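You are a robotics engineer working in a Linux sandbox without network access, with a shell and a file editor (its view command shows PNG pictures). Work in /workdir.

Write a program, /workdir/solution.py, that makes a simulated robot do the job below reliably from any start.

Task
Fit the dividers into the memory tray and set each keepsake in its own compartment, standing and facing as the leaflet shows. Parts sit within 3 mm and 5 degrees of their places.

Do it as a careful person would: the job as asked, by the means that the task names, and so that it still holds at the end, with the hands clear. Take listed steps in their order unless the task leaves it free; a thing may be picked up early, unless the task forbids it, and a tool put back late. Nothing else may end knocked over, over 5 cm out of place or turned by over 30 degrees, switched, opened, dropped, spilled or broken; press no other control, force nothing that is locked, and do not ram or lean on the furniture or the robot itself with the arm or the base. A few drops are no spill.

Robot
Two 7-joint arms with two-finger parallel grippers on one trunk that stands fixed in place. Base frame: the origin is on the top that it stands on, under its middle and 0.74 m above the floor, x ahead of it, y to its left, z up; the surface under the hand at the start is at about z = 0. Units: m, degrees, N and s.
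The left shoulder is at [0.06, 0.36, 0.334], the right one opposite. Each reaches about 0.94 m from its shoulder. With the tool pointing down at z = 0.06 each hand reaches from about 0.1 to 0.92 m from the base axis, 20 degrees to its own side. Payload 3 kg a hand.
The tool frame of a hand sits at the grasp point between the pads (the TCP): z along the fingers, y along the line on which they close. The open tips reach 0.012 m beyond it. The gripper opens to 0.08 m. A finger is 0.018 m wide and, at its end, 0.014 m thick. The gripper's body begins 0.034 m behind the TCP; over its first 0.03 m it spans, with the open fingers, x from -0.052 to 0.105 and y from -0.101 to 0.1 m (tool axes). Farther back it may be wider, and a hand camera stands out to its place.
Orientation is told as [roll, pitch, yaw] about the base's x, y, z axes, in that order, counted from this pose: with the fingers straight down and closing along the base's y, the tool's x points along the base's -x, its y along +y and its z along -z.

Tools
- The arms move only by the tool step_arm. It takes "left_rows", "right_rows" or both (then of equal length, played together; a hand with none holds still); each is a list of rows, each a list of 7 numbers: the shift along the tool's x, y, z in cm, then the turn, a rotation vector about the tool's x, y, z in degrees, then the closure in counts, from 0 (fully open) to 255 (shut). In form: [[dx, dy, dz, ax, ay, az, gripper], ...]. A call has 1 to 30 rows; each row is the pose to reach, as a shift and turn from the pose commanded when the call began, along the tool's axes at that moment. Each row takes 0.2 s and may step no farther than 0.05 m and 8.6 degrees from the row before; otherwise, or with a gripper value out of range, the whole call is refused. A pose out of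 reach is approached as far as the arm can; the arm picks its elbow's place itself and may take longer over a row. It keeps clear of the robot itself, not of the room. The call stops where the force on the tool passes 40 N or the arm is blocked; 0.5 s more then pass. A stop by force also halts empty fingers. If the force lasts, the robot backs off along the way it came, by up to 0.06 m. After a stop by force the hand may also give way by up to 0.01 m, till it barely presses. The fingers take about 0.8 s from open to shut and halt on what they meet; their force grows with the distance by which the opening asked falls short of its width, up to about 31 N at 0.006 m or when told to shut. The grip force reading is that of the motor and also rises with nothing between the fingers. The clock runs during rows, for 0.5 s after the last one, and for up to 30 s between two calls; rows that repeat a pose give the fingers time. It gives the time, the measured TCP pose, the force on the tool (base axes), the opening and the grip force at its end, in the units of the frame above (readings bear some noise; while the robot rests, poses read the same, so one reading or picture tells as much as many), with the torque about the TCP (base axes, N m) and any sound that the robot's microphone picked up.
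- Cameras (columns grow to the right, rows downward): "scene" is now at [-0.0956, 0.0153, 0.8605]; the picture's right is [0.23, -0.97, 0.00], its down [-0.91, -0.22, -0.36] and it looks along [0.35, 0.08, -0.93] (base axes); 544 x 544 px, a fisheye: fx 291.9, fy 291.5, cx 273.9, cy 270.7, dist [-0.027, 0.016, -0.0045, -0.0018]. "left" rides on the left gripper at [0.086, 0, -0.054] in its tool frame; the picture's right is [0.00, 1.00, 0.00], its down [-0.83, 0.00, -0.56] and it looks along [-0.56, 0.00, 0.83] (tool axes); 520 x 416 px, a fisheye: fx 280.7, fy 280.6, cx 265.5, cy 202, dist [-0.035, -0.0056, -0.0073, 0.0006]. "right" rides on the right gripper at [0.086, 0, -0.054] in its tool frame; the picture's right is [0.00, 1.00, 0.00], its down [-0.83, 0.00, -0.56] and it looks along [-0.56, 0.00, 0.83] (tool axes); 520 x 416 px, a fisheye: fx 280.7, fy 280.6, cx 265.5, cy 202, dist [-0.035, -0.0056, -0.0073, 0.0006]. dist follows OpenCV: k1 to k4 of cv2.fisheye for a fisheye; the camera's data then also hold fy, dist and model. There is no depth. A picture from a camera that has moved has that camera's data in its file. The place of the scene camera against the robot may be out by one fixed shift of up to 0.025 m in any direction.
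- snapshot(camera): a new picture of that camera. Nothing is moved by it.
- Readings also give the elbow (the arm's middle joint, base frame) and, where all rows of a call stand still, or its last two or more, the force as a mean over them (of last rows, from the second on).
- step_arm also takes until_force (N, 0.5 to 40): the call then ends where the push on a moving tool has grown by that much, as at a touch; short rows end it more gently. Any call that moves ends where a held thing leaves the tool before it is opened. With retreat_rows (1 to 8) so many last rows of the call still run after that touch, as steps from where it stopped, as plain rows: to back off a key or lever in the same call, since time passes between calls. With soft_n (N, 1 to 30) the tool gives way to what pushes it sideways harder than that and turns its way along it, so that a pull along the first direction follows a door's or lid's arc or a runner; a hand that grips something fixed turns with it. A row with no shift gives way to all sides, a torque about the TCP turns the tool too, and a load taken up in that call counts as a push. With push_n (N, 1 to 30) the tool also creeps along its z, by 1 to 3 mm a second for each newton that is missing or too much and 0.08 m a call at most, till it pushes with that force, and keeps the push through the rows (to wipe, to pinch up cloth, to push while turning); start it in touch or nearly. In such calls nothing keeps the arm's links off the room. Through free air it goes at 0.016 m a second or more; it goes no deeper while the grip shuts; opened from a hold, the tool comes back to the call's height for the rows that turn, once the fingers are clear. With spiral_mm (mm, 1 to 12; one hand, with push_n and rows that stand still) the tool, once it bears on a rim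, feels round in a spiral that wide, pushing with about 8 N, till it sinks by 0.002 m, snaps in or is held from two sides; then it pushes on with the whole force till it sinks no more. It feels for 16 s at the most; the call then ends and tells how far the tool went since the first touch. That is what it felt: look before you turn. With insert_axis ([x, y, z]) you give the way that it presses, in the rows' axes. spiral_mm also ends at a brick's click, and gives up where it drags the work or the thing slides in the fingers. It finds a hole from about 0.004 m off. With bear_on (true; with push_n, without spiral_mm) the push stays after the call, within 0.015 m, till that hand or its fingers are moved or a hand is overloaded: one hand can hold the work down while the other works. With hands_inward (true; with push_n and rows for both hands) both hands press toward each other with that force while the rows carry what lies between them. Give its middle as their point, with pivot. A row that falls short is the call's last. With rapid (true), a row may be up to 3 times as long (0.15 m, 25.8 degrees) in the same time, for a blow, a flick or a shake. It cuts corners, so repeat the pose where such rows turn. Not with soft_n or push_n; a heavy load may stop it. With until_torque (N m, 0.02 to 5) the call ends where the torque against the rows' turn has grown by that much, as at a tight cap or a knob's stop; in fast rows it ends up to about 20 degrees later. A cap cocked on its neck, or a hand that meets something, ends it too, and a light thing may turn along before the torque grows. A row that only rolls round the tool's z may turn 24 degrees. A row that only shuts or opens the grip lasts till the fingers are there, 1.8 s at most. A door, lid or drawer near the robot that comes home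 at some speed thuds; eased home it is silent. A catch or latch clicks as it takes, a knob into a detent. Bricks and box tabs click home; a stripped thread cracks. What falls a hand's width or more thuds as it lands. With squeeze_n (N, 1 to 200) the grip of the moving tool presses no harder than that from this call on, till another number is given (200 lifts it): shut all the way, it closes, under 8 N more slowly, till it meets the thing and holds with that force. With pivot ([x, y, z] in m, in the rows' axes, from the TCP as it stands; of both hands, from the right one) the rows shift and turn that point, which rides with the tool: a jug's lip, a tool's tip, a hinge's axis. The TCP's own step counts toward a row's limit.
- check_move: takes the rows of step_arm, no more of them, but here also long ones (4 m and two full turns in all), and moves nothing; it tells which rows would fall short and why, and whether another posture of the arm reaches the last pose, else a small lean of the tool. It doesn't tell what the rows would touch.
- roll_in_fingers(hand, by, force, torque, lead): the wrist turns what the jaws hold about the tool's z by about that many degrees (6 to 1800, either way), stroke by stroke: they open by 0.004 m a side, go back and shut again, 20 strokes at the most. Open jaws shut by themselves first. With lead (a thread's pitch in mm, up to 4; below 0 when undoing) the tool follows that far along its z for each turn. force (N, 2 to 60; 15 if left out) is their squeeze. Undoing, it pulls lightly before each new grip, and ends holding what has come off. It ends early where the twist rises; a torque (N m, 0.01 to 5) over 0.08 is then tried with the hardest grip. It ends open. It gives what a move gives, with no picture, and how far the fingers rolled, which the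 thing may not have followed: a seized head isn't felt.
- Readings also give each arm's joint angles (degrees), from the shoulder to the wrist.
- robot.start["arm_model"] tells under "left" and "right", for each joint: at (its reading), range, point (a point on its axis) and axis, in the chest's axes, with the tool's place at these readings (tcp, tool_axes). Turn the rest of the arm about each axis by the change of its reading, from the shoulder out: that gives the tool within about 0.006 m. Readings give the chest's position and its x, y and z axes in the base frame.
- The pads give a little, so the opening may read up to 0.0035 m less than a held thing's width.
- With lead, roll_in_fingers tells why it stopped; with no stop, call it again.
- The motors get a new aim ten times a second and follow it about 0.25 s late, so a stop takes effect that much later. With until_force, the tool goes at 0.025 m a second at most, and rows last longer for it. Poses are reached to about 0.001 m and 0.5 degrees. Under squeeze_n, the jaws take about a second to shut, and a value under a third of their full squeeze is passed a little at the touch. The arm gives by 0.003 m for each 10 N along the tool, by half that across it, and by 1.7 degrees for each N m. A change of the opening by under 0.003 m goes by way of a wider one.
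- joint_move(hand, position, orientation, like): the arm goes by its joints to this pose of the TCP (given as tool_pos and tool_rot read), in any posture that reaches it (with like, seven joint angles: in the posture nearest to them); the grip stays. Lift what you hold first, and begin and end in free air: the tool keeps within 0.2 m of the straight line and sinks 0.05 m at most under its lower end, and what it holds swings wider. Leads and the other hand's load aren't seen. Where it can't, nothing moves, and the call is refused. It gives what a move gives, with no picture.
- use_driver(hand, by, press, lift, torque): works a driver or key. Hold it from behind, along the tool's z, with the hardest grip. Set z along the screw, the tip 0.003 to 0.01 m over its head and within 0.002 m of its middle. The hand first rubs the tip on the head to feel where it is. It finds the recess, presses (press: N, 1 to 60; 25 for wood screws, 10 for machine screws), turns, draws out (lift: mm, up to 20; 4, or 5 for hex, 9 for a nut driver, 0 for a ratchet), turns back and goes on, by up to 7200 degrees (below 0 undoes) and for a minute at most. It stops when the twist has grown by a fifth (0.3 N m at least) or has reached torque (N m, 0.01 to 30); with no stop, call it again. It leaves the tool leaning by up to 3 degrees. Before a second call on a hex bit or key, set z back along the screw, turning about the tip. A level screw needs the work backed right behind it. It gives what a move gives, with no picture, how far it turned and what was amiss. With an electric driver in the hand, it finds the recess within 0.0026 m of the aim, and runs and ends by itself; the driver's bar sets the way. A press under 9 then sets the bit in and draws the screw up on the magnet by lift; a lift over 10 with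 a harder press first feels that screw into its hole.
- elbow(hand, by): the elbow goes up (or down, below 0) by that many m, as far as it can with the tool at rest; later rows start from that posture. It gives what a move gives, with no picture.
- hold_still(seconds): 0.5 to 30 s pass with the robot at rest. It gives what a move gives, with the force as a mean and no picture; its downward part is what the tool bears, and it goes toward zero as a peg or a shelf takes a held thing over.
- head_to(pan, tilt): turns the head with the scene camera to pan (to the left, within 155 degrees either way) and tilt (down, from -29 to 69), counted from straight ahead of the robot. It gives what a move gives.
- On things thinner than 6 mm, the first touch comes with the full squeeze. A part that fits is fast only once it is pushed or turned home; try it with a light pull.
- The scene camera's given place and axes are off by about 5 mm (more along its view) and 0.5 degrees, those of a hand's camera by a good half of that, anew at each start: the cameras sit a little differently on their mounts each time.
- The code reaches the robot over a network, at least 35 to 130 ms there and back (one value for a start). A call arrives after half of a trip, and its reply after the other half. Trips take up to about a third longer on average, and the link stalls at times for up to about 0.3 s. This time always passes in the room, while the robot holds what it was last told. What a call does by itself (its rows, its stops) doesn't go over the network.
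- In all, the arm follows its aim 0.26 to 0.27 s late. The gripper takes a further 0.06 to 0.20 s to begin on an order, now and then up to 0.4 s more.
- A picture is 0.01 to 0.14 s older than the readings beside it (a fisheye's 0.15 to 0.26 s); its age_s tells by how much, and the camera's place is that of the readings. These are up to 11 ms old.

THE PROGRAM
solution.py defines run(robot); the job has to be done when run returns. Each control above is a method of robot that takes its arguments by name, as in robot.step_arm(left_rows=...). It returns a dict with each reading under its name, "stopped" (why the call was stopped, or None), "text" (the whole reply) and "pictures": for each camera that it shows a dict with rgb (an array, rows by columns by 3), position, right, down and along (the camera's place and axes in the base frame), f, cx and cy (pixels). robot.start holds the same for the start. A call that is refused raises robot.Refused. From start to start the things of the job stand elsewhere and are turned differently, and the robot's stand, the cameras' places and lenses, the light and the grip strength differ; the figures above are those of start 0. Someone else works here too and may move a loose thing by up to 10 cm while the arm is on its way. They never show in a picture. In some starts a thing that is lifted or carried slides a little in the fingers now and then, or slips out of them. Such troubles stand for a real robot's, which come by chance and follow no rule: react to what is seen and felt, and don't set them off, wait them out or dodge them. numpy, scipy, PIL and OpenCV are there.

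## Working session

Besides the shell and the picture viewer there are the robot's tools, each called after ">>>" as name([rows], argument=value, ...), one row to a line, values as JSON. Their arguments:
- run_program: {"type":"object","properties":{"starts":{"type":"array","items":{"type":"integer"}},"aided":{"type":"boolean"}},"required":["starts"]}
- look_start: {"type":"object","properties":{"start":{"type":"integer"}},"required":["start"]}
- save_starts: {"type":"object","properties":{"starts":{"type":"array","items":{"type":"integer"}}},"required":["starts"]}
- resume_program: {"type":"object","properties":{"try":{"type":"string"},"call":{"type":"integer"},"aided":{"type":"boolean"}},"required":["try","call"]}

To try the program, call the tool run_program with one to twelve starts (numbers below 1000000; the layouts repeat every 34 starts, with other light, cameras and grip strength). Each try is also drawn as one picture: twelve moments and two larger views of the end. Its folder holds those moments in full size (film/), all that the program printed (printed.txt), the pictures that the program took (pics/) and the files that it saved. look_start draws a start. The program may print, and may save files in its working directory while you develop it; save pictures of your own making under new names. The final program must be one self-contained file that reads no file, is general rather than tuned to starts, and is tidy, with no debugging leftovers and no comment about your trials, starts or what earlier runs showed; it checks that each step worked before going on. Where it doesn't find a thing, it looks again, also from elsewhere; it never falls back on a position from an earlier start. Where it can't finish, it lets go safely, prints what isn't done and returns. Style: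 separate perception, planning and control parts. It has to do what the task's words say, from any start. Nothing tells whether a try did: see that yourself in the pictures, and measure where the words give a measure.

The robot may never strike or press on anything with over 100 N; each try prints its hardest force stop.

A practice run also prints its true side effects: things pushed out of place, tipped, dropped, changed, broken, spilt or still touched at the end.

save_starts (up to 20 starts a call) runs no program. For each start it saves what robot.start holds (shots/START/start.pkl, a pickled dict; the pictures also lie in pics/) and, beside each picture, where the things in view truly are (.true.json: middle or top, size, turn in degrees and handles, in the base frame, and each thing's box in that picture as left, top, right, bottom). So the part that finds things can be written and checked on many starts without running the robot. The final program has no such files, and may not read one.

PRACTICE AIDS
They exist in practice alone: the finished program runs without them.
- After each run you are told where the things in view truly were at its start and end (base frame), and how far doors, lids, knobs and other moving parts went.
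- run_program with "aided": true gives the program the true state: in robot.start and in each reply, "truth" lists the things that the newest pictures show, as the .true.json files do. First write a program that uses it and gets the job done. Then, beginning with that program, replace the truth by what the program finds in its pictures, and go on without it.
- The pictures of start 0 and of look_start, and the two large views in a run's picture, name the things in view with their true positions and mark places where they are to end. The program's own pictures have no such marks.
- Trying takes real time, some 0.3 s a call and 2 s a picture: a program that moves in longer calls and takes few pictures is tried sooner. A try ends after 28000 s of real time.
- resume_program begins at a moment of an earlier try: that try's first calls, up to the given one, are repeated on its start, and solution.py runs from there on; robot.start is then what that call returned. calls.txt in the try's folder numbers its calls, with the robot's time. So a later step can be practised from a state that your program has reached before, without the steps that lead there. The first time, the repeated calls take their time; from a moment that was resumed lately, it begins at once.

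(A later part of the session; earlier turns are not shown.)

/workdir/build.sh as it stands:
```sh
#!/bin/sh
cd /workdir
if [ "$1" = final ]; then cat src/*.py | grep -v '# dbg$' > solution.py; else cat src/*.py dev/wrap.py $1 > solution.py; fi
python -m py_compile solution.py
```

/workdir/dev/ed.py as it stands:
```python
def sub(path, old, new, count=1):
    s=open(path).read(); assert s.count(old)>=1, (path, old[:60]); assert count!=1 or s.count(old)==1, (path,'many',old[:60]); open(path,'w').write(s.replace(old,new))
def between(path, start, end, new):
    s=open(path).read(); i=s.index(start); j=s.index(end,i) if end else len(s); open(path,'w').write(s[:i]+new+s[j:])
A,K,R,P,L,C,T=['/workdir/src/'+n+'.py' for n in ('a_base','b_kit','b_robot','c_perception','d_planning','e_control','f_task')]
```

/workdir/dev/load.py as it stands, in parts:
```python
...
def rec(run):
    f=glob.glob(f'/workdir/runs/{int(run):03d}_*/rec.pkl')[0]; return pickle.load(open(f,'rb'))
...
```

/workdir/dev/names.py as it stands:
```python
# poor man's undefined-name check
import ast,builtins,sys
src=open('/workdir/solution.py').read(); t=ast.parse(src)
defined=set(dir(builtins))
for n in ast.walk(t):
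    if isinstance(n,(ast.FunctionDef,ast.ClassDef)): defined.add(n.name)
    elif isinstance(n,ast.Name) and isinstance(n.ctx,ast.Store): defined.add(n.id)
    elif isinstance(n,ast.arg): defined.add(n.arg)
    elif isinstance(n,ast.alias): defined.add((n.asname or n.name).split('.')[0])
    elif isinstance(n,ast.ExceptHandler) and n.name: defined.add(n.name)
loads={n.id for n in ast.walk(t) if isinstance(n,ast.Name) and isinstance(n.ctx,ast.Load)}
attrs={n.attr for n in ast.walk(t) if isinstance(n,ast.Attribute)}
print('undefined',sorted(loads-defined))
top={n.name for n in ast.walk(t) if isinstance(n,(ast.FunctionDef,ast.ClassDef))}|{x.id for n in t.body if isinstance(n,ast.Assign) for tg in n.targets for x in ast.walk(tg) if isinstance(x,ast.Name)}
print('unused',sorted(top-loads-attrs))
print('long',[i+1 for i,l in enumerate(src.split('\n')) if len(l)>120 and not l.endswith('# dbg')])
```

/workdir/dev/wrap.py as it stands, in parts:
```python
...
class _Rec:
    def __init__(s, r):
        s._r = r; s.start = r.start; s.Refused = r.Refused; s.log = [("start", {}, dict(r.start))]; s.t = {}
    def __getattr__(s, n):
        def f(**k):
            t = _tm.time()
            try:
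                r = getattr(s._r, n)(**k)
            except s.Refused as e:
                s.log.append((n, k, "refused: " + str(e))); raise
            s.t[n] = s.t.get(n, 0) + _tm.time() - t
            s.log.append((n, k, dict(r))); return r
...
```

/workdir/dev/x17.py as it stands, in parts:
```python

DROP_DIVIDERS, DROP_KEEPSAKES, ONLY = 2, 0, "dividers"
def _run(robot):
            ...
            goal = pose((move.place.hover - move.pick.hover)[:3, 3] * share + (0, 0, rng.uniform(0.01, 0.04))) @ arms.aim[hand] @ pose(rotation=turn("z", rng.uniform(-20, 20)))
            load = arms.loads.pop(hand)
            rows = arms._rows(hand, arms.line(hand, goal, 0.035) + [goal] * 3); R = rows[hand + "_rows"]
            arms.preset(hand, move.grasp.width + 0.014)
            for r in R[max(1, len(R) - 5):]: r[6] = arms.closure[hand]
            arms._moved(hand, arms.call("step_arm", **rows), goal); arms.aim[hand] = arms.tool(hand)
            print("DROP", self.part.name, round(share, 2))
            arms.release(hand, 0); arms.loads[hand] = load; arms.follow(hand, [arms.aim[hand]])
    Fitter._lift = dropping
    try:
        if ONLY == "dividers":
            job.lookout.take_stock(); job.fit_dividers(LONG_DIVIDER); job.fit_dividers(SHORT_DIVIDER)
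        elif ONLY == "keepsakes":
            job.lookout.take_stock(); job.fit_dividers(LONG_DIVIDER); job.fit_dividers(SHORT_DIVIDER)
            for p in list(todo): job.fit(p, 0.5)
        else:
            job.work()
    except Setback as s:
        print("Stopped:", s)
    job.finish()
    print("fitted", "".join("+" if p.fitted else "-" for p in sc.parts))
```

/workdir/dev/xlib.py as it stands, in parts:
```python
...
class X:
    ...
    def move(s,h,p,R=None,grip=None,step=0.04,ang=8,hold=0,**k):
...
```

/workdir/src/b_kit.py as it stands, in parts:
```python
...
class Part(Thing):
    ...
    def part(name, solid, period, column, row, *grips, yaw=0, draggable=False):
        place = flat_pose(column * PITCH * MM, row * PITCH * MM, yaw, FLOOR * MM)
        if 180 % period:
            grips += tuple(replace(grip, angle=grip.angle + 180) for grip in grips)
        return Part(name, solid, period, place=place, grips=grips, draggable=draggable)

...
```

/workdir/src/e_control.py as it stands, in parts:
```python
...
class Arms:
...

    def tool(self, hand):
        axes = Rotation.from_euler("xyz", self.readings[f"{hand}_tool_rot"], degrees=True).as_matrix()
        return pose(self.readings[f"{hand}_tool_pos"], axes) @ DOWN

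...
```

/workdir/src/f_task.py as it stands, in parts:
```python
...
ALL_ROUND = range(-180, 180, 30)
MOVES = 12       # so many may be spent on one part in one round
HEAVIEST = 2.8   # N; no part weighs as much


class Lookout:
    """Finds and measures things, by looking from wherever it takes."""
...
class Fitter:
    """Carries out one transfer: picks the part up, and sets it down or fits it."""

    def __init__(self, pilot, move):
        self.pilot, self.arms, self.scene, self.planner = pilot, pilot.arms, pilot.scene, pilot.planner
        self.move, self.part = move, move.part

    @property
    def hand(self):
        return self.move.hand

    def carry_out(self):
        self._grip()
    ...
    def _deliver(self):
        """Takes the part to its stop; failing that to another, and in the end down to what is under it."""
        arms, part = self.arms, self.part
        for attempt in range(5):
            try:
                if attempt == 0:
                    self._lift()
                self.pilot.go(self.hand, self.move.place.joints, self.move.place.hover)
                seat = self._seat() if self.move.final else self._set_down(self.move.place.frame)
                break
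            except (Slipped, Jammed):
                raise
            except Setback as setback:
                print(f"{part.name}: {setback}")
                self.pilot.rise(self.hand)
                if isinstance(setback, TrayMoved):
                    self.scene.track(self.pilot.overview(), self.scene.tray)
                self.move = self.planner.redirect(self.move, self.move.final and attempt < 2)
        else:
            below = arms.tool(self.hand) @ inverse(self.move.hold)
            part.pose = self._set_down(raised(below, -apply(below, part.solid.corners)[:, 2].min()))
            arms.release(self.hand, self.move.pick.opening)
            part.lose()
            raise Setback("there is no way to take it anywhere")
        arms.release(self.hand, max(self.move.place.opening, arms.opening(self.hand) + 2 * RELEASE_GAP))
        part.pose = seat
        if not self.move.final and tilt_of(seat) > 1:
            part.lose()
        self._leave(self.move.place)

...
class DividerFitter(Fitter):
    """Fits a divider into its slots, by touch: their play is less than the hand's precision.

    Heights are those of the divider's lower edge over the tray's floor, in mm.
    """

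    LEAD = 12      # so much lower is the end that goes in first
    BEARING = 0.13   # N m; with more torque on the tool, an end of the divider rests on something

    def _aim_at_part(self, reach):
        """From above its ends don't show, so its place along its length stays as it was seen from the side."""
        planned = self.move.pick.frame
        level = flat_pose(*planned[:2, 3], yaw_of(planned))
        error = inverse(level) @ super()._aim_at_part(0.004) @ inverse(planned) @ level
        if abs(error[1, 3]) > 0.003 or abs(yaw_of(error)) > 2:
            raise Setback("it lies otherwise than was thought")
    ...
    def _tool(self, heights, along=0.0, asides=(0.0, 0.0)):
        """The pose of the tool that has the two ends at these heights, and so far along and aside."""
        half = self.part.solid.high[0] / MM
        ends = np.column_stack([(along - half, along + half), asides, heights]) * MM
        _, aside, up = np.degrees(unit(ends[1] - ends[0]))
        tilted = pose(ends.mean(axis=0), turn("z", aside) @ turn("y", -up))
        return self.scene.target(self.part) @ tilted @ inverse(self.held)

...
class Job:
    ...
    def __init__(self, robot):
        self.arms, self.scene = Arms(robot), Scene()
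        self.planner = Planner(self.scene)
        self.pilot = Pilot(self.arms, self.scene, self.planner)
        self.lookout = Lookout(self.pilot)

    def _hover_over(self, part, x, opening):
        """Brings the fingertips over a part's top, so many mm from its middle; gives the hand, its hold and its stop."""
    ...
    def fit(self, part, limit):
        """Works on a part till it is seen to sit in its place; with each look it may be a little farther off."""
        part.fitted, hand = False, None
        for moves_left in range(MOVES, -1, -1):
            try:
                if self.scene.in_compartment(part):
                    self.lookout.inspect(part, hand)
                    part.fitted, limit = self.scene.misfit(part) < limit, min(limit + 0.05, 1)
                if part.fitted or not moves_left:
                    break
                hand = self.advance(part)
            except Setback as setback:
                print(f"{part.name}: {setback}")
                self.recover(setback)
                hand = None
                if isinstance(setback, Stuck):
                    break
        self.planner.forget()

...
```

```bash
cd /workdir/dev && export OMP_NUM_THREADS=1 OPENBLAS_NUM_THREADS=1 && cat > e1.py <<'EOF'
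from ed import *
sub(T,'''MOVES = 12       # so many may be spent on one part in one round
HEAVIEST = 2.8   # N; no part weighs as much
''','''HEAVIEST = 2.8                 # N; no part weighs as much
MOVES = 10                     # so many may be spent on one part in one round,
PATIENCE, ALL_PATIENCE = 500, 3000   # and so many seconds on it, and on the whole job
''')
sub(T,'''        part.fitted, hand = False, None
        for moves_left''','''        part.fitted, hand = False, None
        deadline = min(self.arms.time() + PATIENCE, self.deadline)
        for moves_left''')
sub(T,'''                if part.fitted or not moves_left:
''','''                if part.fitted or not moves_left or self.arms.time() > deadline:
''')
sub(T,'''        self.lookout = Lookout(self.pilot)
''','''        self.lookout = Lookout(self.pilot)
        self.deadline = self.arms.time() + ALL_PATIENCE
''')
sub(C,'''    def tool(self, hand):
''','''    def time(self):
        return self.readings["t"]

    def tool(self, hand):
''')
sub(T,'''self.move.final and attempt < 2)''','''self.move.final and attempt < self.RETRIES)''')
sub(T,'''    """Carries out one transfer: picks the part up, and sets it down or fits it."""
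''','''    """Carries out one transfer: picks the part up, and sets it down or fits it."""

    RETRIES = 2   # of seating the part, before it is set down to be gripped afresh
''')
sub(T,'''    LEAD = 12      # so much lower is the end that goes in first
''','''    RETRIES = 1
    LEAD = 12        # so much lower is the end that goes in first
''')
sub('wrap.py','''            t = _tm.time()
            try:
''','''            t = _tm.time()
            if t - s.t0 > 2700: raise TimeoutError("dev limit")
            try:
''')
sub('wrap.py','''s._r = r;''','''s.t0 = _tm.time(); s._r = r;''')
sub('x17.py','''    Fitter._lift = dropping
''','''    Fitter._lift = dropping
    tilted = [sc.parts[rng.integers(0, 2)], sc.parts[rng.integers(2, 5)]][:TILTED]
    home = DividerFitter._press_home
    def tilting(self):
        ok = home(self)
        if ok and self.part in tilted:
            tilted.remove(self.part); h = [(0, 11), (9, 0), (5, 5)][rng.integers(0, 3)]
            arms.move(self.hand, self._tool(h), 0.001, until_force=4); print("TILT", h)
        return ok
    DividerFitter._press_home = tilting
''')
sub('x17.py','DROP_DIVIDERS, DROP_KEEPSAKES, ONLY = 2, 0, "dividers"','DROP_DIVIDERS, DROP_KEEPSAKES, ONLY, TILTED = 0, 4, "keepsakes", 2')
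EOF
python e1.py; cd ..; ./build.sh dev/x17.py && python dev/names.py; cat dev/t_plan.py; python -c "
import pickle; L=pickle.load(open('runs/025_start36/rec.pkl','rb')); print([(n,r.get('t')) for n,k,r in L[:12] if isinstance(r,dict)]); print([(n,r.get('t')) for n,k,r in L if n=='check_move'])"; ls shots | wc -l
```

```text
undefined []
unused ['__getattr__', '__gt__', '__init__']
long [305, 306, 421, 858, 933, 1430, 1466, 1469, 2054, 2392, 2446, 2578, 2597, 2611, 2612, 2619]
exec(open('/workdir/dev/load.py').read())
def true_scene(s):
    st=pickle.load(open(f'shots/{s}/start.pkl','rb'))
    sc=Scene(); cam=Camera(); v=View(st['pictures']['scene'],cam,sc.table,balls_of(st))
    sc.table=v.table=measure_table(v); T=truth(s)
    sc.tray.pose=tpose([x for x in T if x['name']=='memory tray'][0]); sc.align_head(v); sc.table=v.table=measure_table(v)
    sc.find_furniture(v); sc.find_dividers(v); sc.survey(v)
    sc.tray.pose=tpose([x for x in T if x['name']=='memory tray'][0])
    for p in sc.parts:
        tt=[x for x in T if x['name']==NAMES[p.name]]
        if tt and not p.is_divider: p.pose=tpose(tt[0])
    return sc
def cached_scene(s):
    f=f'/tmp/scene{s}.pkl'
    if not os.path.exists(f):
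        sc=true_scene(s); pickle.dump((sc.table.low,sc.table.high,[t.pose for t in (sc.tray,sc.holder,sc.leaflet,*sc.parts)]),open(f,'wb'))
    lo,hi,P=pickle.load(open(f,'rb')); sc=Scene(); sc.table=Table(lo,hi)
    for t,p in zip((sc.tray,sc.holder,sc.leaflet,*sc.parts),P): t.pose=p
    return sc
if __name__=='__main__':
  for s in map(int,sys.argv[1:]):
    sc=cached_scene(s); pl=Planner(sc); out=[]; t0=time.time()
    for p in sc.parts:
        if p.pose is None: out.append('?'); continue
        for k in range(4):
            t=time.time(); m=pl.next_move(p); t=time.time()-t
            if m is None: out.append(f'[NONE {p.name} {p.pose[:2,3].round(2)}]'); break
            load=load_of(m.part.solid,inverse(m.hold))
            a=Space(sc,m.hand).path(PARKED,m.pick.joints); b=Space(sc,m.hand,load=load).path(m.pick.joints,m.place.joints)
            ln=np.degrees(np.arcsin(-m.hold[2,0]));out.append(f"{m.hand[0]}{m.cost:.0f}"+(f'/{ln:.0f}' if abs(ln)>1 else '')+(f'w{m.grasp.width*1000:.0f}' if p.name=='boat' else '')+(f'T{t:.0f}' if t>8 else '')+(f'^{m.place.lift*1000:.0f}' if m.place.lift and len(sys.argv)<4 else '')+('' if m.final else f'(stage {m.part.name} {m.part.pose[:2,3].round(2)} {tilt_of(m.hold@DOWN):.0f})')+('' if a and b and len(a)+len(b)==2 else f'<{a and len(a)},{b and len(b)}>'))
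            m.part.pose=m.place.frame
            if m.final: break
        p.pose=sc.target(p); p.fitted=True
    print(s,*out,round(time.time()-t0),flush=True)
[('start', 0.0), ('head_to', 1.5), ('joint_move', 3.1), ('joint_move', 4.8), ('joint_move', 7.2), ('joint_move', 9.6), ('snapshot', None), ('joint_move', 18.5), ('joint_move', 20.5), ('step_arm', 21.7), ('snapshot', None), ('joint_move', 25.0)]
[('check_move', None)]
40
```

```bash
cd /workdir && export OMP_NUM_THREADS=1 OPENBLAS_NUM_THREADS=1 && python -c "
import pickle; L=pickle.load(open('runs/025_start36/rec.pkl','rb')); print({(n,'t' in r) for n,k,r in L if isinstance(r,dict)})"; ls shots | tr '\n' ' '; timeout 400 python dev/t_plan.py 16 10; (nohup python dev/t_plan.py $(seq 0 33) > /tmp/plan_all.txt 2>&1 &)
```

```text
{('head_to', True), ('joint_move', True), ('check_move', False), ('snapshot', False), ('start', True), ('step_arm', True)}
0 1 10 11 12 13 14 15 16 17 18 19 2 20 21 22 23 24 25 26 27 28 29 3 30 31 32 33 34 35 36 37 38 39 4 5 6 7 8 9 16 l4 l5 l7/15 l7/15 l5 r8^18 r10/-30^22 l2 r8/-30w21^1 r12/-50(stage compass [ 0.14 -0.44] 50)<1,2> l5^19 r12/30^22<1,2> l6<1,2> r7/-30^10 r13^18 r11/-30^11<1,2> 7
10 r3 r4 r3 r4 r4 l7^18 l8/35(stage star [ 0.18 -0.34] 35) r5^19 l2 r7w12 l9/30^22 l5^19 l2 l3 l8/15^21 r8^10 3
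```

>>> run_program(starts=[102,103,104,105,106,107,108,109,110,111,112,113])

```text
start 102: the program ran to its end; ended at 870 s after 569 calls; force stops 0; side effects: none; picture: runs/027_start102/film.png
truly, at the start (base frame, m): memory tray middle [0.322, 0.126, 0.017], turned -90.0 degrees; long divider middle [0.416, 0.465, 0.018], turned -61.0 degrees; long divider middle [0.452, 0.486, 0.018], turned -61.0 degrees; short divider middle [0.306, 0.404, 0.018], turned -61.0 degrees; short divider middle [0.342, 0.424, 0.018], turned -61.0 degrees; short divider middle [0.379, 0.445, 0.018], turned -61.0 degrees; beach photo block middle [0.51, -0.022, 0.009], turned 33.0 degrees; yellow star middle [0.535, -0.155, 0.008], turned -66.0 degrees; toy lighthouse middle [0.491, 0.121, 0.023], turned 137.0 degrees; toy boat middle [0.279, -0.289, 0.015], turned 113.0 degrees; brass compass middle [0.329, -0.093, 0.008], turned -16.0 degrees; toy beach hut middle [0.285, -0.197, 0.017], turned -138.0 degrees; sand bottle middle [0.102, 0.152, 0.021], turned -15.0 degrees; sunset photo block middle [0.045, -0.185, 0.009], turned -150.0 degrees; toy pail middle [0.156, 0.018, 0.014], turned -79.0 degrees; tray leaflet middle [0.675, 0.107, 0.133], turned -94.0 degrees
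truly, at the end (base frame, m): memory tray middle [0.317, 0.126, 0.017], turned -90.0 degrees; long divider middle [0.348, 0.126, 0.022], turned -90.0 degrees; long divider middle [0.286, 0.126, 0.022], turned -90.0 degrees; short divider middle [0.317, 0.188, 0.022], turned 0.0 degrees; short divider middle [0.317, 0.126, 0.022], turned 0.0 degrees; short divider middle [0.318, 0.064, 0.022], turned -179.0 degrees; beach photo block middle [0.378, 0.219, 0.018], turned -90.0 degrees; yellow star middle [0.535, -0.155, 0.008], turned -66.0 degrees; toy lighthouse middle [0.491, 0.121, 0.023], turned 137.0 degrees; toy boat middle [0.279, -0.289, 0.015], turned 113.0 degrees; brass compass middle [0.317, 0.157, 0.018], turned 0.0 degrees; heart keepsake middle [0.318, 0.095, 0.018], turned -90.0 degrees; toy beach hut middle [0.285, -0.197, 0.017], turned -138.0 degrees; sand bottle middle [0.102, 0.152, 0.021], turned -15.0 degrees; sunset photo block middle [0.254, 0.157, 0.018], turned -90.0 degrees; toy pail middle [0.156, 0.018, 0.014], turned -79.0 degrees
[569] fitted ++++++---++--+- | real 690 {'head_to': 1, 'joint_move': 123, 'snapshot': 97, 'step_arm': 193, 'check_move': 4, 'hold_still': 9}

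start 103: the program ran to its end; ended at 991 s after 639 calls; force stops 0; side effects: none; picture: runs/027_start103/film.png
truly, at the start (base frame, m): memory tray middle [0.352, 0.242, 0.017], turned -1.0 degrees; long divider middle [0.391, 0.498, 0.018], turned -89.0 degrees; long divider middle [0.433, 0.498, 0.018], turned -89.0 degrees; short divider middle [0.265, 0.496, 0.018], turned -89.0 degrees; short divider middle [0.307, 0.496, 0.018], turned -89.0 degrees; short divider middle [0.349, 0.497, 0.018], turned -89.0 degrees; beach photo block middle [0.103, -0.019, 0.009], turned 172.0 degrees; yellow star middle [0.346, -0.141, 0.008], turned 49.0 degrees; toy lighthouse middle [0.303, -0.058, 0.023], turned -73.0 degrees; toy boat middle [0.384, -0.061, 0.015], turned 41.0 degrees; brass compass middle [0.364, 0.041, 0.008], turned -20.0 degrees; heart keepsake middle [0.284, 0.076, 0.008], turned 44.0 degrees; toy beach hut middle [0.512, -0.014, 0.017], turned -100.0 degrees; sand bottle middle [0.185, 0.157, 0.021], turned -170.0 degrees; sunset photo block middle [0.177, 0.015, 0.009], turned -152.0 degrees; toy pail middle [0.059, -0.177, 0.014], turned -82.0 degrees
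truly, at the end (base frame, m): memory tray middle [0.351, 0.24, 0.017], turned -1.0 degrees; long divider middle [0.351, 0.209, 0.022], turned 179.0 degrees; long divider middle [0.352, 0.271, 0.022], turned 179.0 degrees; short divider middle [0.289, 0.241, 0.022], turned -91.0 degrees; short divider middle [0.413, 0.239, 0.022], turned -91.0 degrees; short divider middle [0.351, 0.24, 0.022], turned -91.0 degrees; beach photo block middle [0.103, -0.019, 0.009], turned 172.0 degrees; yellow star middle [0.346, -0.141, 0.008], turned 49.0 degrees; toy lighthouse middle [0.445, 0.301, 0.033], turned -12.0 degrees; toy boat middle [0.258, 0.241, 0.025], turned -1.0 degrees; brass compass middle [0.364, 0.041, 0.008], turned -20.0 degrees; heart keepsake middle [0.278, 0.072, 0.008], turned 47.0 degrees; toy beach hut middle [0.445, 0.237, 0.026], turned -3.0 degrees; sand bottle middle [0.185, 0.157, 0.021], turned -170.0 degrees; sunset photo block middle [0.177, 0.015, 0.009], turned -152.0 degrees; toy pail middle [0.386, 0.18, 0.023], turned 5.0 degrees
[639] fitted +++++--++--+--+ | real 885 {'head_to': 0, 'joint_move': 119, 'snapshot': 109, 'step_arm': 191, 'check_move': 5, 'hold_still': 9}

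start 104: the program ran to its end; ended at 812 s after 538 calls; force stops 0; side effects: none; picture: runs/027_start104/film.png
truly, at the start (base frame, m): memory tray middle [0.325, 0.185, 0.017], turned -93.0 degrees; long divider middle [0.437, 0.487, 0.018], turned -97.0 degrees; long divider middle [0.479, 0.482, 0.018], turned -97.0 degrees; short divider middle [0.312, 0.502, 0.018], turned -97.0 degrees; short divider middle [0.354, 0.497, 0.018], turned -97.0 degrees; short divider middle [0.395, 0.492, 0.018], turned -97.0 degrees; beach photo block middle [0.507, -0.09, 0.009], turned 149.0 degrees; yellow star middle [0.142, -0.209, 0.008], turned -168.0 degrees; toy lighthouse middle [0.42, -0.047, 0.023], turned 170.0 degrees; toy boat middle [0.141, 0.014, 0.015], turned 62.0 degrees; brass compass middle [0.488, 0.12, 0.008], turned 20.0 degrees; heart keepsake middle [0.391, -0.177, 0.008], turned -170.0 degrees; toy beach hut middle [0.284, 0.009, 0.017], turned -70.0 degrees; sand bottle middle [0.494, 0.057, 0.021], turned 14.0 degrees; sunset photo block middle [0.245, -0.073, 0.009], turned -136.0 degrees; toy pail middle [0.315, -0.061, 0.014], turned 23.0 degrees
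truly, at the end (base frame, m): memory tray middle [0.321, 0.185, 0.017], turned -93.0 degrees; long divider middle [0.291, 0.187, 0.022], turned 87.0 degrees; long divider middle [0.352, 0.183, 0.022], turned 87.0 degrees; short divider middle [0.325, 0.247, 0.022], turned -3.0 degrees; short divider middle [0.318, 0.123, 0.022], turned 177.0 degrees; short divider middle [0.322, 0.185, 0.022], turned 177.0 degrees; beach photo block middle [0.507, -0.09, 0.009], turned 149.0 degrees; yellow star middle [0.384, 0.151, 0.018], turned -94.0 degrees; toy lighthouse middle [0.42, -0.047, 0.023], turned 170.0 degrees; toy boat middle [0.141, 0.014, 0.015], turned 62.0 degrees; brass compass middle [0.488, 0.12, 0.008], turned 20.0 degrees; heart keepsake middle [0.319, 0.153, 0.018], turned -93.0 degrees; toy beach hut middle [0.315, 0.092, 0.026], turned -93.0 degrees; sand bottle middle [0.494, 0.057, 0.021], turned 14.0 degrees; sunset photo block middle [0.261, 0.219, 0.018], turned -94.0 degrees; toy pail middle [0.315, -0.061, 0.014], turned 23.0 degrees
[538] fitted +++++-+---++-+- | real 655 {'head_to': 0, 'joint_move': 98, 'snapshot': 89, 'step_arm': 171, 'check_move': 4, 'hold_still': 8}

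start 105: the program ran to its end; ended at 1075 s after 710 calls; force stops 0; side effects: none; picture: runs/027_start105/film.png
truly, at the start (base frame, m): memory tray middle [0.4, 0.052, 0.017], turned -101.0 degrees; long divider middle [0.366, 0.4, 0.018], turned -80.0 degrees; long divider middle [0.407, 0.407, 0.018], turned -80.0 degrees; short divider middle [0.242, 0.377, 0.018], turned -80.0 degrees; short divider middle [0.283, 0.385, 0.018], turned -80.0 degrees; short divider middle [0.324, 0.392, 0.018], turned -80.0 degrees; beach photo block middle [0.267, -0.387, 0.009], turned 110.0 degrees; yellow star middle [0.331, -0.314, 0.008], turned -6.0 degrees; toy lighthouse middle [0.178, -0.067, 0.023], turned 151.0 degrees; toy boat middle [0.379, -0.41, 0.015], turned -161.0 degrees; brass compass middle [0.226, -0.217, 0.008], turned 131.0 degrees; heart keepsake middle [0.204, -0.131, 0.008], turned 131.0 degrees; toy beach hut middle [0.076, -0.195, 0.017], turned -100.0 degrees; sand bottle middle [0.086, -0.065, 0.021], turned 112.0 degrees; sunset photo block middle [0.436, -0.235, 0.009], turned -42.0 degrees; toy pail middle [0.342, -0.176, 0.014], turned 82.0 degrees
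truly, at the end (base frame, m): memory tray middle [0.396, 0.053, 0.017], turned -102.0 degrees; long divider middle [0.365, 0.059, 0.022], turned -102.0 degrees; long divider middle [0.426, 0.047, 0.022], turned -102.0 degrees; short divider middle [0.408, 0.114, 0.022], turned -12.0 degrees; short divider middle [0.396, 0.053, 0.022], turned -12.0 degrees; short divider middle [0.383, -0.008, 0.022], turned -12.0 degrees; beach photo block middle [0.267, -0.387, 0.009], turned 110.0 degrees; yellow star middle [0.331, -0.314, 0.008], turned -6.0 degrees; toy lighthouse middle [0.437, -0.051, 0.033], turned -145.0 degrees; toy boat middle [0.414, 0.145, 0.025], turned -102.0 degrees; brass compass middle [0.226, -0.217, 0.008], turned 131.0 degrees; heart keepsake middle [0.39, 0.022, 0.018], turned -101.0 degrees; toy beach hut middle [0.376, -0.038, 0.026], turned 79.0 degrees; sand bottle middle [0.086, -0.065, 0.021], turned 112.0 degrees; sunset photo block middle [0.436, -0.235, 0.009], turned -42.0 degrees; toy pail middle [0.342, -0.176, 0.014], turned 82.0 degrees
[710] fitted +++++--++-++--- | real 945 {'head_to': 1, 'joint_move': 133, 'snapshot': 131, 'step_arm': 225, 'check_move': 5, 'hold_still': 14}

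start 106: the program ran to its end; ended at 869 s after 565 calls; force stops 0; side effects: none; picture: runs/027_start106/film.png
truly, at the start (base frame, m): memory tray middle [0.373, 0.211, 0.017], turned 172.0 degrees; long divider middle [0.364, 0.569, 0.018], turned -70.0 degrees; long divider middle [0.403, 0.584, 0.018], turned -70.0 degrees; short divider middle [0.245, 0.526, 0.018], turned -70.0 degrees; short divider middle [0.285, 0.54, 0.018], turned -70.0 degrees; short divider middle [0.324, 0.555, 0.018], turned -70.0 degrees; beach photo block middle [0.32, -0.205, 0.009], turned -130.0 degrees; yellow star middle [0.157, -0.022, 0.008], turned -142.0 degrees; toy lighthouse middle [0.36, -0.137, 0.023], turned 101.0 degrees; toy boat middle [0.287, -0.072, 0.015], turned -32.0 degrees; brass compass middle [0.088, -0.214, 0.008], turned -66.0 degrees; heart keepsake middle [0.471, 0.03, 0.008], turned 41.0 degrees; toy beach hut middle [0.227, 0.029, 0.017], turned 163.0 degrees; sand bottle middle [0.332, -0.007, 0.021], turned -105.0 degrees; sunset photo block middle [0.146, 0.177, 0.009], turned 81.0 degrees; toy pail middle [0.157, -0.195, 0.014], turned 155.0 degrees
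truly, at the end (base frame, m): memory tray middle [0.375, 0.211, 0.017], turned 172.0 degrees; long divider middle [0.37, 0.18, 0.022], turned 172.0 degrees; long divider middle [0.379, 0.241, 0.022], turned -8.0 degrees; short divider middle [0.436, 0.202, 0.022], turned -98.0 degrees; short divider middle [0.375, 0.211, 0.022], turned -98.0 degrees; short divider middle [0.313, 0.22, 0.022], turned 82.0 degrees; beach photo block middle [0.458, 0.136, 0.018], turned 172.0 degrees; yellow star middle [0.338, 0.154, 0.018], turned -117.0 degrees; toy lighthouse middle [0.36, -0.137, 0.023], turned 101.0 degrees; toy boat middle [0.287, -0.072, 0.015], turned -32.0 degrees; brass compass middle [0.405, 0.206, 0.018], turned -8.0 degrees; heart keepsake middle [0.471, 0.03, 0.008], turned 41.0 degrees; toy beach hut middle [0.227, 0.029, 0.017], turned 163.0 degrees; sand bottle middle [0.332, -0.007, 0.021], turned -105.0 degrees; sunset photo block middle [0.146, 0.177, 0.009], turned 81.0 degrees; toy pail middle [0.353, 0.277, 0.023], turned 119.0 degrees
[565] fitted +++++++--+----+ | real 694 {'head_to': 0, 'joint_move': 102, 'snapshot': 89, 'step_arm': 191, 'check_move': 5, 'hold_still': 14}

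start 107: the program ran to its end; ended at 1198 s after 717 calls; force stops 0; side effects: none; picture: runs/027_start107/film.png
truly, at the start (base frame, m): memory tray middle [0.357, 0.218, 0.017], turned -90.0 degrees; long divider middle [0.45, 0.51, 0.018], turned -91.0 degrees; long divider middle [0.492, 0.509, 0.018], turned -91.0 degrees; short divider middle [0.324, 0.513, 0.018], turned -91.0 degrees; short divider middle [0.366, 0.512, 0.018], turned -91.0 degrees; short divider middle [0.408, 0.511, 0.018], turned -91.0 degrees; beach photo block middle [0.611, 0.024, 0.009], turned 55.0 degrees; yellow star middle [0.457, -0.191, 0.008], turned 61.0 degrees; toy lighthouse middle [0.308, 0.033, 0.023], turned 87.0 degrees; toy boat middle [0.535, 0.003, 0.015], turned 118.0 degrees; brass compass middle [0.232, 0.04, 0.008], turned 38.0 degrees; heart keepsake middle [0.174, 0.313, 0.008], turned -99.0 degrees; toy beach hut middle [0.503, 0.155, 0.017], turned -50.0 degrees; sand bottle middle [0.459, 0.023, 0.021], turned 8.0 degrees; sunset photo block middle [0.021, -0.101, 0.009], turned -141.0 degrees; toy pail middle [0.371, -0.079, 0.014], turned 150.0 degrees
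truly, at the end (base frame, m): memory tray middle [0.353, 0.218, 0.017], turned -90.0 degrees; long divider middle [0.383, 0.218, 0.022], turned -90.0 degrees; long divider middle [0.322, 0.219, 0.022], turned 89.0 degrees; short divider middle [0.353, 0.218, 0.022], turned 180.0 degrees; short divider middle [0.292, -0.267, 0.002], turned -88.0 degrees; short divider middle [0.353, 0.28, 0.022], turned 180.0 degrees; beach photo block middle [0.611, 0.024, 0.009], turned 55.0 degrees; yellow star middle [0.457, -0.191, 0.008], turned 61.0 degrees; toy lighthouse middle [0.414, 0.126, 0.033], turned 127.0 degrees; toy boat middle [0.353, 0.311, 0.025], turned 92.0 degrees; brass compass middle [0.232, 0.04, 0.008], turned 38.0 degrees; heart keepsake middle [0.174, 0.313, 0.008], turned -99.0 degrees; toy beach hut middle [0.352, 0.125, 0.026], turned -90.0 degrees; sand bottle middle [0.459, 0.023, 0.021], turned 8.0 degrees; sunset photo block middle [0.021, -0.101, 0.009], turned -141.0 degrees; toy pail middle [0.29, 0.187, 0.023], turned 148.0 degrees
[717] fitted +++++--++--+--+ | real 969 {'head_to': 1, 'joint_move': 155, 'snapshot': 123, 'step_arm': 248, 'check_move': 5, 'hold_still': 16}

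start 108: the program ran to its end; ended at 1114 s after 679 calls; force stops 0; side effects: none; picture: runs/027_start108/film.png
truly, at the start (base frame, m): memory tray middle [0.275, 0.2, 0.017], turned -106.0 degrees; long divider middle [0.301, 0.552, 0.018], turned -73.0 degrees; long divider middle [0.341, 0.564, 0.018], turned -73.0 degrees; short divider middle [0.18, 0.516, 0.018], turned -73.0 degrees; short divider middle [0.221, 0.528, 0.018], turned -73.0 degrees; short divider middle [0.261, 0.54, 0.018], turned -73.0 degrees; beach photo block middle [0.332, -0.127, 0.009], turned 27.0 degrees; yellow star middle [0.53, 0.007, 0.008], turned 93.0 degrees; toy lighthouse middle [0.529, 0.288, 0.023], turned -116.0 degrees; toy boat middle [0.295, -0.042, 0.015], turned 77.0 degrees; brass compass middle [0.481, -0.06, 0.008], turned -160.0 degrees; heart keepsake middle [0.385, -0.238, 0.008], turned 32.0 degrees; toy beach hut middle [0.377, 0.395, 0.017], turned -90.0 degrees; sand bottle middle [0.183, -0.097, 0.021], turned 49.0 degrees; sunset photo block middle [0.212, -0.003, 0.009], turned 141.0 degrees; toy pail middle [0.254, -0.153, 0.014], turned -48.0 degrees
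truly, at the end (base frame, m): memory tray middle [0.273, 0.211, 0.017], turned -106.0 degrees; long divider middle [0.244, 0.22, 0.022], turned 74.0 degrees; long divider middle [0.303, 0.202, 0.022], turned 74.0 degrees; short divider middle [0.291, 0.27, 0.022], turned 164.0 degrees; short divider middle [0.273, 0.211, 0.022], turned 163.0 degrees; short divider middle [0.256, 0.152, 0.022], turned -16.0 degrees; beach photo block middle [0.359, 0.283, 0.018], turned -109.0 degrees; yellow star middle [0.322, 0.162, 0.018], turned 109.0 degrees; toy lighthouse middle [0.306, 0.104, 0.033], turned -40.0 degrees; toy boat middle [0.295, -0.042, 0.015], turned 77.0 degrees; brass compass middle [0.283, 0.241, 0.018], turned 164.0 degrees; heart keepsake middle [0.385, -0.238, 0.008], turned 32.0 degrees; toy beach hut middle [0.377, 0.395, 0.017], turned -90.0 degrees; sand bottle middle [0.183, -0.097, 0.021], turned 49.0 degrees; sunset photo block middle [0.212, -0.003, 0.009], turned 141.0 degrees; toy pail middle [0.254, -0.153, 0.014], turned -48.0 degrees
[679] fitted ++++++++-+----- | real 952 {'head_to': 1, 'joint_move': 120, 'snapshot': 106, 'step_arm': 264, 'check_move': 6, 'hold_still': 15}

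start 109: the program ran to its end; ended at 1739 s after 965 calls; force stops 0; side effects: none; picture: runs/027_start109/film.png
truly, at the start (base frame, m): memory tray middle [0.305, 0.181, 0.017], turned -177.0 degrees; long divider middle [0.4, 0.52, 0.018], turned -67.0 degrees; long divider middle [0.439, 0.536, 0.018], turned -67.0 degrees; short divider middle [0.284, 0.471, 0.018], turned -67.0 degrees; short divider middle [0.322, 0.487, 0.018], turned -67.0 degrees; short divider middle [0.361, 0.503, 0.018], turned -67.0 degrees; beach photo block middle [0.292, -0.337, 0.009], turned 120.0 degrees; yellow star middle [0.405, -0.023, 0.008], turned -91.0 degrees; toy lighthouse middle [0.379, -0.294, 0.023], turned -149.0 degrees; toy boat middle [0.532, 0.028, 0.015], turned -148.0 degrees; brass compass middle [0.532, 0.144, 0.008], turned -122.0 degrees; heart keepsake middle [0.262, 0.014, 0.008], turned 37.0 degrees; toy beach hut middle [0.475, -0.131, 0.017], turned -122.0 degrees; sand bottle middle [0.246, -0.047, 0.021], turned 99.0 degrees; sunset photo block middle [0.181, -0.019, 0.009], turned -36.0 degrees; toy pail middle [0.221, -0.183, 0.014], turned 177.0 degrees
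truly, at the end (base frame, m): memory tray middle [0.318, 0.197, 0.017], turned 180.0 degrees; long divider middle [0.318, 0.167, 0.022], turned 180.0 degrees; long divider middle [0.318, 0.228, 0.022], turned 180.0 degrees; short divider middle [0.38, 0.197, 0.022], turned 90.0 degrees; short divider middle [0.318, 0.197, 0.022], turned -90.0 degrees; short divider middle [0.256, 0.197, 0.022], turned 90.0 degrees; beach photo block middle [0.292, -0.337, 0.009], turned 120.0 degrees; yellow star middle [0.333, 0.075, 0.008], turned -104.0 degrees; toy lighthouse middle [0.226, 0.137, 0.033], turned -145.0 degrees; toy boat middle [0.532, 0.028, 0.015], turned -148.0 degrees; brass compass middle [0.532, 0.144, 0.008], turned -122.0 degrees; heart keepsake middle [0.38, -0.039, 0.008], turned 50.0 degrees; toy beach hut middle [0.475, -0.131, 0.017], turned -122.0 degrees; sand bottle middle [0.184, -0.085, 0.021], turned 99.0 degrees; sunset photo block middle [0.291, 0.196, 0.018], turned -168.0 degrees; toy pail middle [0.287, 0.259, 0.023], turned -175.0 degrees
[965] fitted +++++--+------+ | real 1281 {'head_to': 0, 'joint_move': 162, 'snapshot': 116, 'step_arm': 459, 'check_move': 9, 'hold_still': 40}

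start 110: the program ran to its end; ended at 910 s after 530 calls; force stops 0; side effects: none; picture: runs/027_start110/film.png
truly, at the start (base frame, m): memory tray middle [0.41, 0.034, 0.017], turned 177.0 degrees; long divider middle [0.485, 0.318, 0.018], turned -102.0 degrees; long divider middle [0.526, 0.309, 0.018], turned -102.0 degrees; short divider middle [0.362, 0.344, 0.018], turned -102.0 degrees; short divider middle [0.403, 0.335, 0.018], turned -102.0 degrees; short divider middle [0.444, 0.327, 0.018], turned -102.0 degrees; beach photo block middle [0.356, -0.14, 0.009], turned 94.0 degrees; yellow star middle [0.269, 0.204, 0.008], turned 76.0 degrees; toy lighthouse middle [0.278, -0.144, 0.023], turned -144.0 degrees; toy boat middle [0.509, -0.278, 0.015], turned -89.0 degrees; brass compass middle [0.411, -0.259, 0.008], turned -24.0 degrees; heart keepsake middle [0.093, -0.094, 0.008], turned -133.0 degrees; toy beach hut middle [0.47, -0.397, 0.017], turned -50.0 degrees; sand bottle middle [0.216, -0.232, 0.021], turned 3.0 degrees; sunset photo block middle [0.006, -0.136, 0.009], turned 113.0 degrees; toy pail middle [0.422, -0.191, 0.014], turned -127.0 degrees
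truly, at the end (base frame, m): memory tray middle [0.407, 0.036, 0.017], turned 177.0 degrees; long divider middle [0.406, 0.005, 0.022], turned 177.0 degrees; long divider middle [0.409, 0.067, 0.022], turned 177.0 degrees; short divider middle [0.469, 0.033, 0.022], turned -93.0 degrees; short divider middle [0.407, 0.037, 0.022], turned -93.0 degrees; short divider middle [0.345, 0.039, 0.022], turned -93.0 degrees; beach photo block middle [0.356, -0.14, 0.009], turned 94.0 degrees; yellow star middle [0.269, 0.204, 0.008], turned 76.0 degrees; toy lighthouse middle [0.311, -0.021, 0.033], turned -115.0 degrees; toy boat middle [0.509, -0.278, 0.015], turned -89.0 degrees; brass compass middle [0.411, -0.259, 0.008], turned -24.0 degrees; heart keepsake middle [0.375, 0.038, 0.018], turned -3.0 degrees; toy beach hut middle [0.314, 0.041, 0.026], turned 177.0 degrees; sand bottle middle [0.216, -0.232, 0.021], turned 3.0 degrees; sunset photo block middle [0.006, -0.136, 0.009], turned 113.0 degrees; toy pail middle [0.422, -0.191, 0.014], turned -127.0 degrees
[530] fitted +++++--+--++--- | real 871 {'head_to': 0, 'joint_move': 106, 'snapshot': 92, 'step_arm': 184, 'check_move': 4, 'hold_still': 8}

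start 111: the program ran to its end; ended at 1067 s after 683 calls; force stops 0; side effects: none; picture: runs/027_start111/film.png
truly, at the start (base frame, m): memory tray middle [0.252, 0.117, 0.017], turned -161.0 degrees; long divider middle [0.395, 0.412, 0.018], turned -94.0 degrees; long divider middle [0.437, 0.409, 0.018], turned -94.0 degrees; short divider middle [0.269, 0.421, 0.018], turned -94.0 degrees; short divider middle [0.311, 0.418, 0.018], turned -94.0 degrees; short divider middle [0.353, 0.415, 0.018], turned -94.0 degrees; beach photo block middle [0.102, -0.209, 0.009], turned 172.0 degrees; yellow star middle [0.499, -0.219, 0.008], turned 18.0 degrees; toy lighthouse middle [0.084, -0.095, 0.023], turned 154.0 degrees; toy boat middle [0.326, -0.184, 0.015], turned 53.0 degrees; brass compass middle [0.469, -0.095, 0.008], turned -148.0 degrees; heart keepsake middle [0.232, -0.133, 0.008], turned -90.0 degrees; toy beach hut middle [0.398, -0.097, 0.017], turned 38.0 degrees; sand bottle middle [0.426, -0.296, 0.021], turned -176.0 degrees; sunset photo block middle [0.297, -0.076, 0.009], turned 90.0 degrees; toy pail middle [0.514, -0.021, 0.014], turned 160.0 degrees
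truly, at the end (base frame, m): memory tray middle [0.252, 0.117, 0.017], turned -161.0 degrees; long divider middle [0.262, 0.088, 0.022], turned 19.0 degrees; long divider middle [0.241, 0.146, 0.022], turned 19.0 degrees; short divider middle [0.31, 0.137, 0.022], turned 109.0 degrees; short divider middle [0.252, 0.117, 0.022], turned -71.0 degrees; short divider middle [0.193, 0.097, 0.022], turned -71.0 degrees; beach photo block middle [0.102, -0.209, 0.009], turned 172.0 degrees; yellow star middle [0.243, 0.05, 0.018], turned -17.0 degrees; toy lighthouse middle [0.084, -0.095, 0.023], turned 154.0 degrees; toy boat middle [0.326, -0.184, 0.015], turned 53.0 degrees; brass compass middle [0.281, 0.127, 0.018], turned -71.0 degrees; heart keepsake middle [0.222, 0.106, 0.018], turned -161.0 degrees; toy beach hut middle [0.164, 0.087, 0.026], turned 19.0 degrees; sand bottle middle [0.426, -0.296, 0.021], turned -176.0 degrees; sunset photo block middle [0.297, -0.076, 0.009], turned 90.0 degrees; toy pail middle [0.514, -0.021, 0.014], turned 160.0 degrees
[683] fitted +++++-+--+++--- | real 908 {'head_to': 0, 'joint_move': 138, 'snapshot': 114, 'step_arm': 189, 'check_move': 5, 'hold_still': 9}

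start 112: the program ran to its end; ended at 894 s after 597 calls; force stops 0; side effects: none; picture: runs/027_start112/film.png
truly, at the start (base frame, m): memory tray middle [0.336, -0.09, 0.017], turned -90.0 degrees; long divider middle [0.25, 0.204, 0.018], turned -62.0 degrees; long divider middle [0.287, 0.223, 0.018], turned -62.0 degrees; short divider middle [0.138, 0.145, 0.018], turned -62.0 degrees; short divider middle [0.176, 0.164, 0.018], turned -62.0 degrees; short divider middle [0.213, 0.184, 0.018], turned -62.0 degrees; beach photo block middle [0.14, -0.203, 0.009], turned -163.0 degrees; yellow star middle [0.178, -0.339, 0.008], turned -100.0 degrees; toy lighthouse middle [0.508, -0.011, 0.023], turned 90.0 degrees; toy boat middle [0.337, -0.459, 0.015], turned -133.0 degrees; brass compass middle [0.223, -0.44, 0.008], turned -170.0 degrees; heart keepsake middle [0.296, -0.273, 0.008], turned 7.0 degrees; toy beach hut middle [0.496, -0.262, 0.017], turned 101.0 degrees; sand bottle middle [0.501, -0.131, 0.021], turned -74.0 degrees; sunset photo block middle [0.407, -0.391, 0.009], turned 95.0 degrees; toy pail middle [0.339, -0.551, 0.014], turned -32.0 degrees
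truly, at the end (base frame, m): memory tray middle [0.334, -0.092, 0.017], turned -91.0 degrees; long divider middle [0.303, -0.091, 0.022], turned -91.0 degrees; long divider middle [0.365, -0.092, 0.022], turned -91.0 degrees; short divider middle [0.335, -0.03, 0.022], turned -1.0 degrees; short divider middle [0.335, -0.092, 0.022], turned -1.0 degrees; short divider middle [0.334, -0.153, 0.022], turned -1.0 degrees; beach photo block middle [0.14, -0.203, 0.009], turned -163.0 degrees; yellow star middle [0.396, -0.123, 0.018], turned -91.0 degrees; toy lighthouse middle [0.395, -0.185, 0.033], turned 71.0 degrees; toy boat middle [0.336, 0.002, 0.025], turned -92.0 degrees; brass compass middle [0.223, -0.44, 0.008], turned -170.0 degrees; heart keepsake middle [0.296, -0.273, 0.008], turned 7.0 degrees; toy beach hut middle [0.496, -0.262, 0.017], turned 101.0 degrees; sand bottle middle [0.273, 0.002, 0.03], turned -51.0 degrees; sunset photo block middle [0.407, -0.391, 0.009], turned 95.0 degrees; toy pail middle [0.339, -0.551, 0.014], turned -32.0 degrees
[597] fitted +++++-+++---+-- | real 729 {'head_to': 1, 'joint_move': 105, 'snapshot': 107, 'step_arm': 211, 'check_move': 5, 'hold_still': 14}

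start 113: the program ran to its end; ended at 1153 s after 727 calls; force stops 0; side effects: none; picture: runs/027_start113/film.png
truly, at the start (base frame, m): memory tray middle [0.326, 0.191, 0.017], turned -82.0 degrees; long divider middle [0.467, 0.506, 0.018], turned -73.0 degrees; long divider middle [0.508, 0.518, 0.018], turned -73.0 degrees; short divider middle [0.347, 0.47, 0.018], turned -73.0 degrees; short divider middle [0.387, 0.482, 0.018], turned -73.0 degrees; short divider middle [0.427, 0.494, 0.018], turned -73.0 degrees; beach photo block middle [0.369, -0.11, 0.009], turned -34.0 degrees; yellow star middle [0.527, 0.16, 0.008], turned 61.0 degrees; toy lighthouse middle [0.488, 0.299, 0.023], turned 112.0 degrees; toy boat middle [0.522, -0.148, 0.015], turned -54.0 degrees; brass compass middle [0.422, -0.028, 0.008], turned 35.0 degrees; heart keepsake middle [0.156, 0.214, 0.008], turned -151.0 degrees; toy beach hut middle [0.221, -0.263, 0.017], turned 172.0 degrees; sand bottle middle [0.055, 0.131, 0.021], turned 35.0 degrees; toy pail middle [0.268, -0.01, 0.014], turned 36.0 degrees; tray leaflet middle [0.667, 0.241, 0.133], turned -89.0 degrees
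truly, at the end (base frame, m): memory tray middle [0.324, 0.19, 0.017], turned -82.0 degrees; long divider middle [0.293, 0.186, 0.022], turned 98.0 degrees; long divider middle [0.354, 0.195, 0.022], turned -82.0 degrees; short divider middle [0.315, 0.252, 0.022], turned 8.0 degrees; short divider middle [0.324, 0.19, 0.022], turned -172.0 degrees; short divider middle [0.332, 0.129, 0.022], turned -172.0 degrees; beach photo block middle [0.369, -0.11, 0.009], turned -34.0 degrees; yellow star middle [0.527, 0.16, 0.008], turned 61.0 degrees; toy lighthouse middle [0.397, 0.107, 0.033], turned 131.0 degrees; toy boat middle [0.522, -0.148, 0.015], turned -54.0 degrees; brass compass middle [0.422, -0.028, 0.008], turned 35.0 degrees; heart keepsake middle [0.156, 0.214, 0.008], turned -151.0 degrees; toy beach hut middle [0.338, 0.098, 0.026], turned -82.0 degrees; sand bottle middle [0.249, 0.274, 0.03], turned 45.0 degrees; sunset photo block middle [0.084, 0.0, 0.009], turned -173.0 degrees; toy pail middle [0.268, -0.01, 0.014], turned 36.0 degrees
[727] fitted +++++--+---++-- | real 984 {'head_to': 0, 'joint_move': 146, 'snapshot': 129, 'step_arm': 210, 'check_move': 6, 'hold_still': 10}
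```

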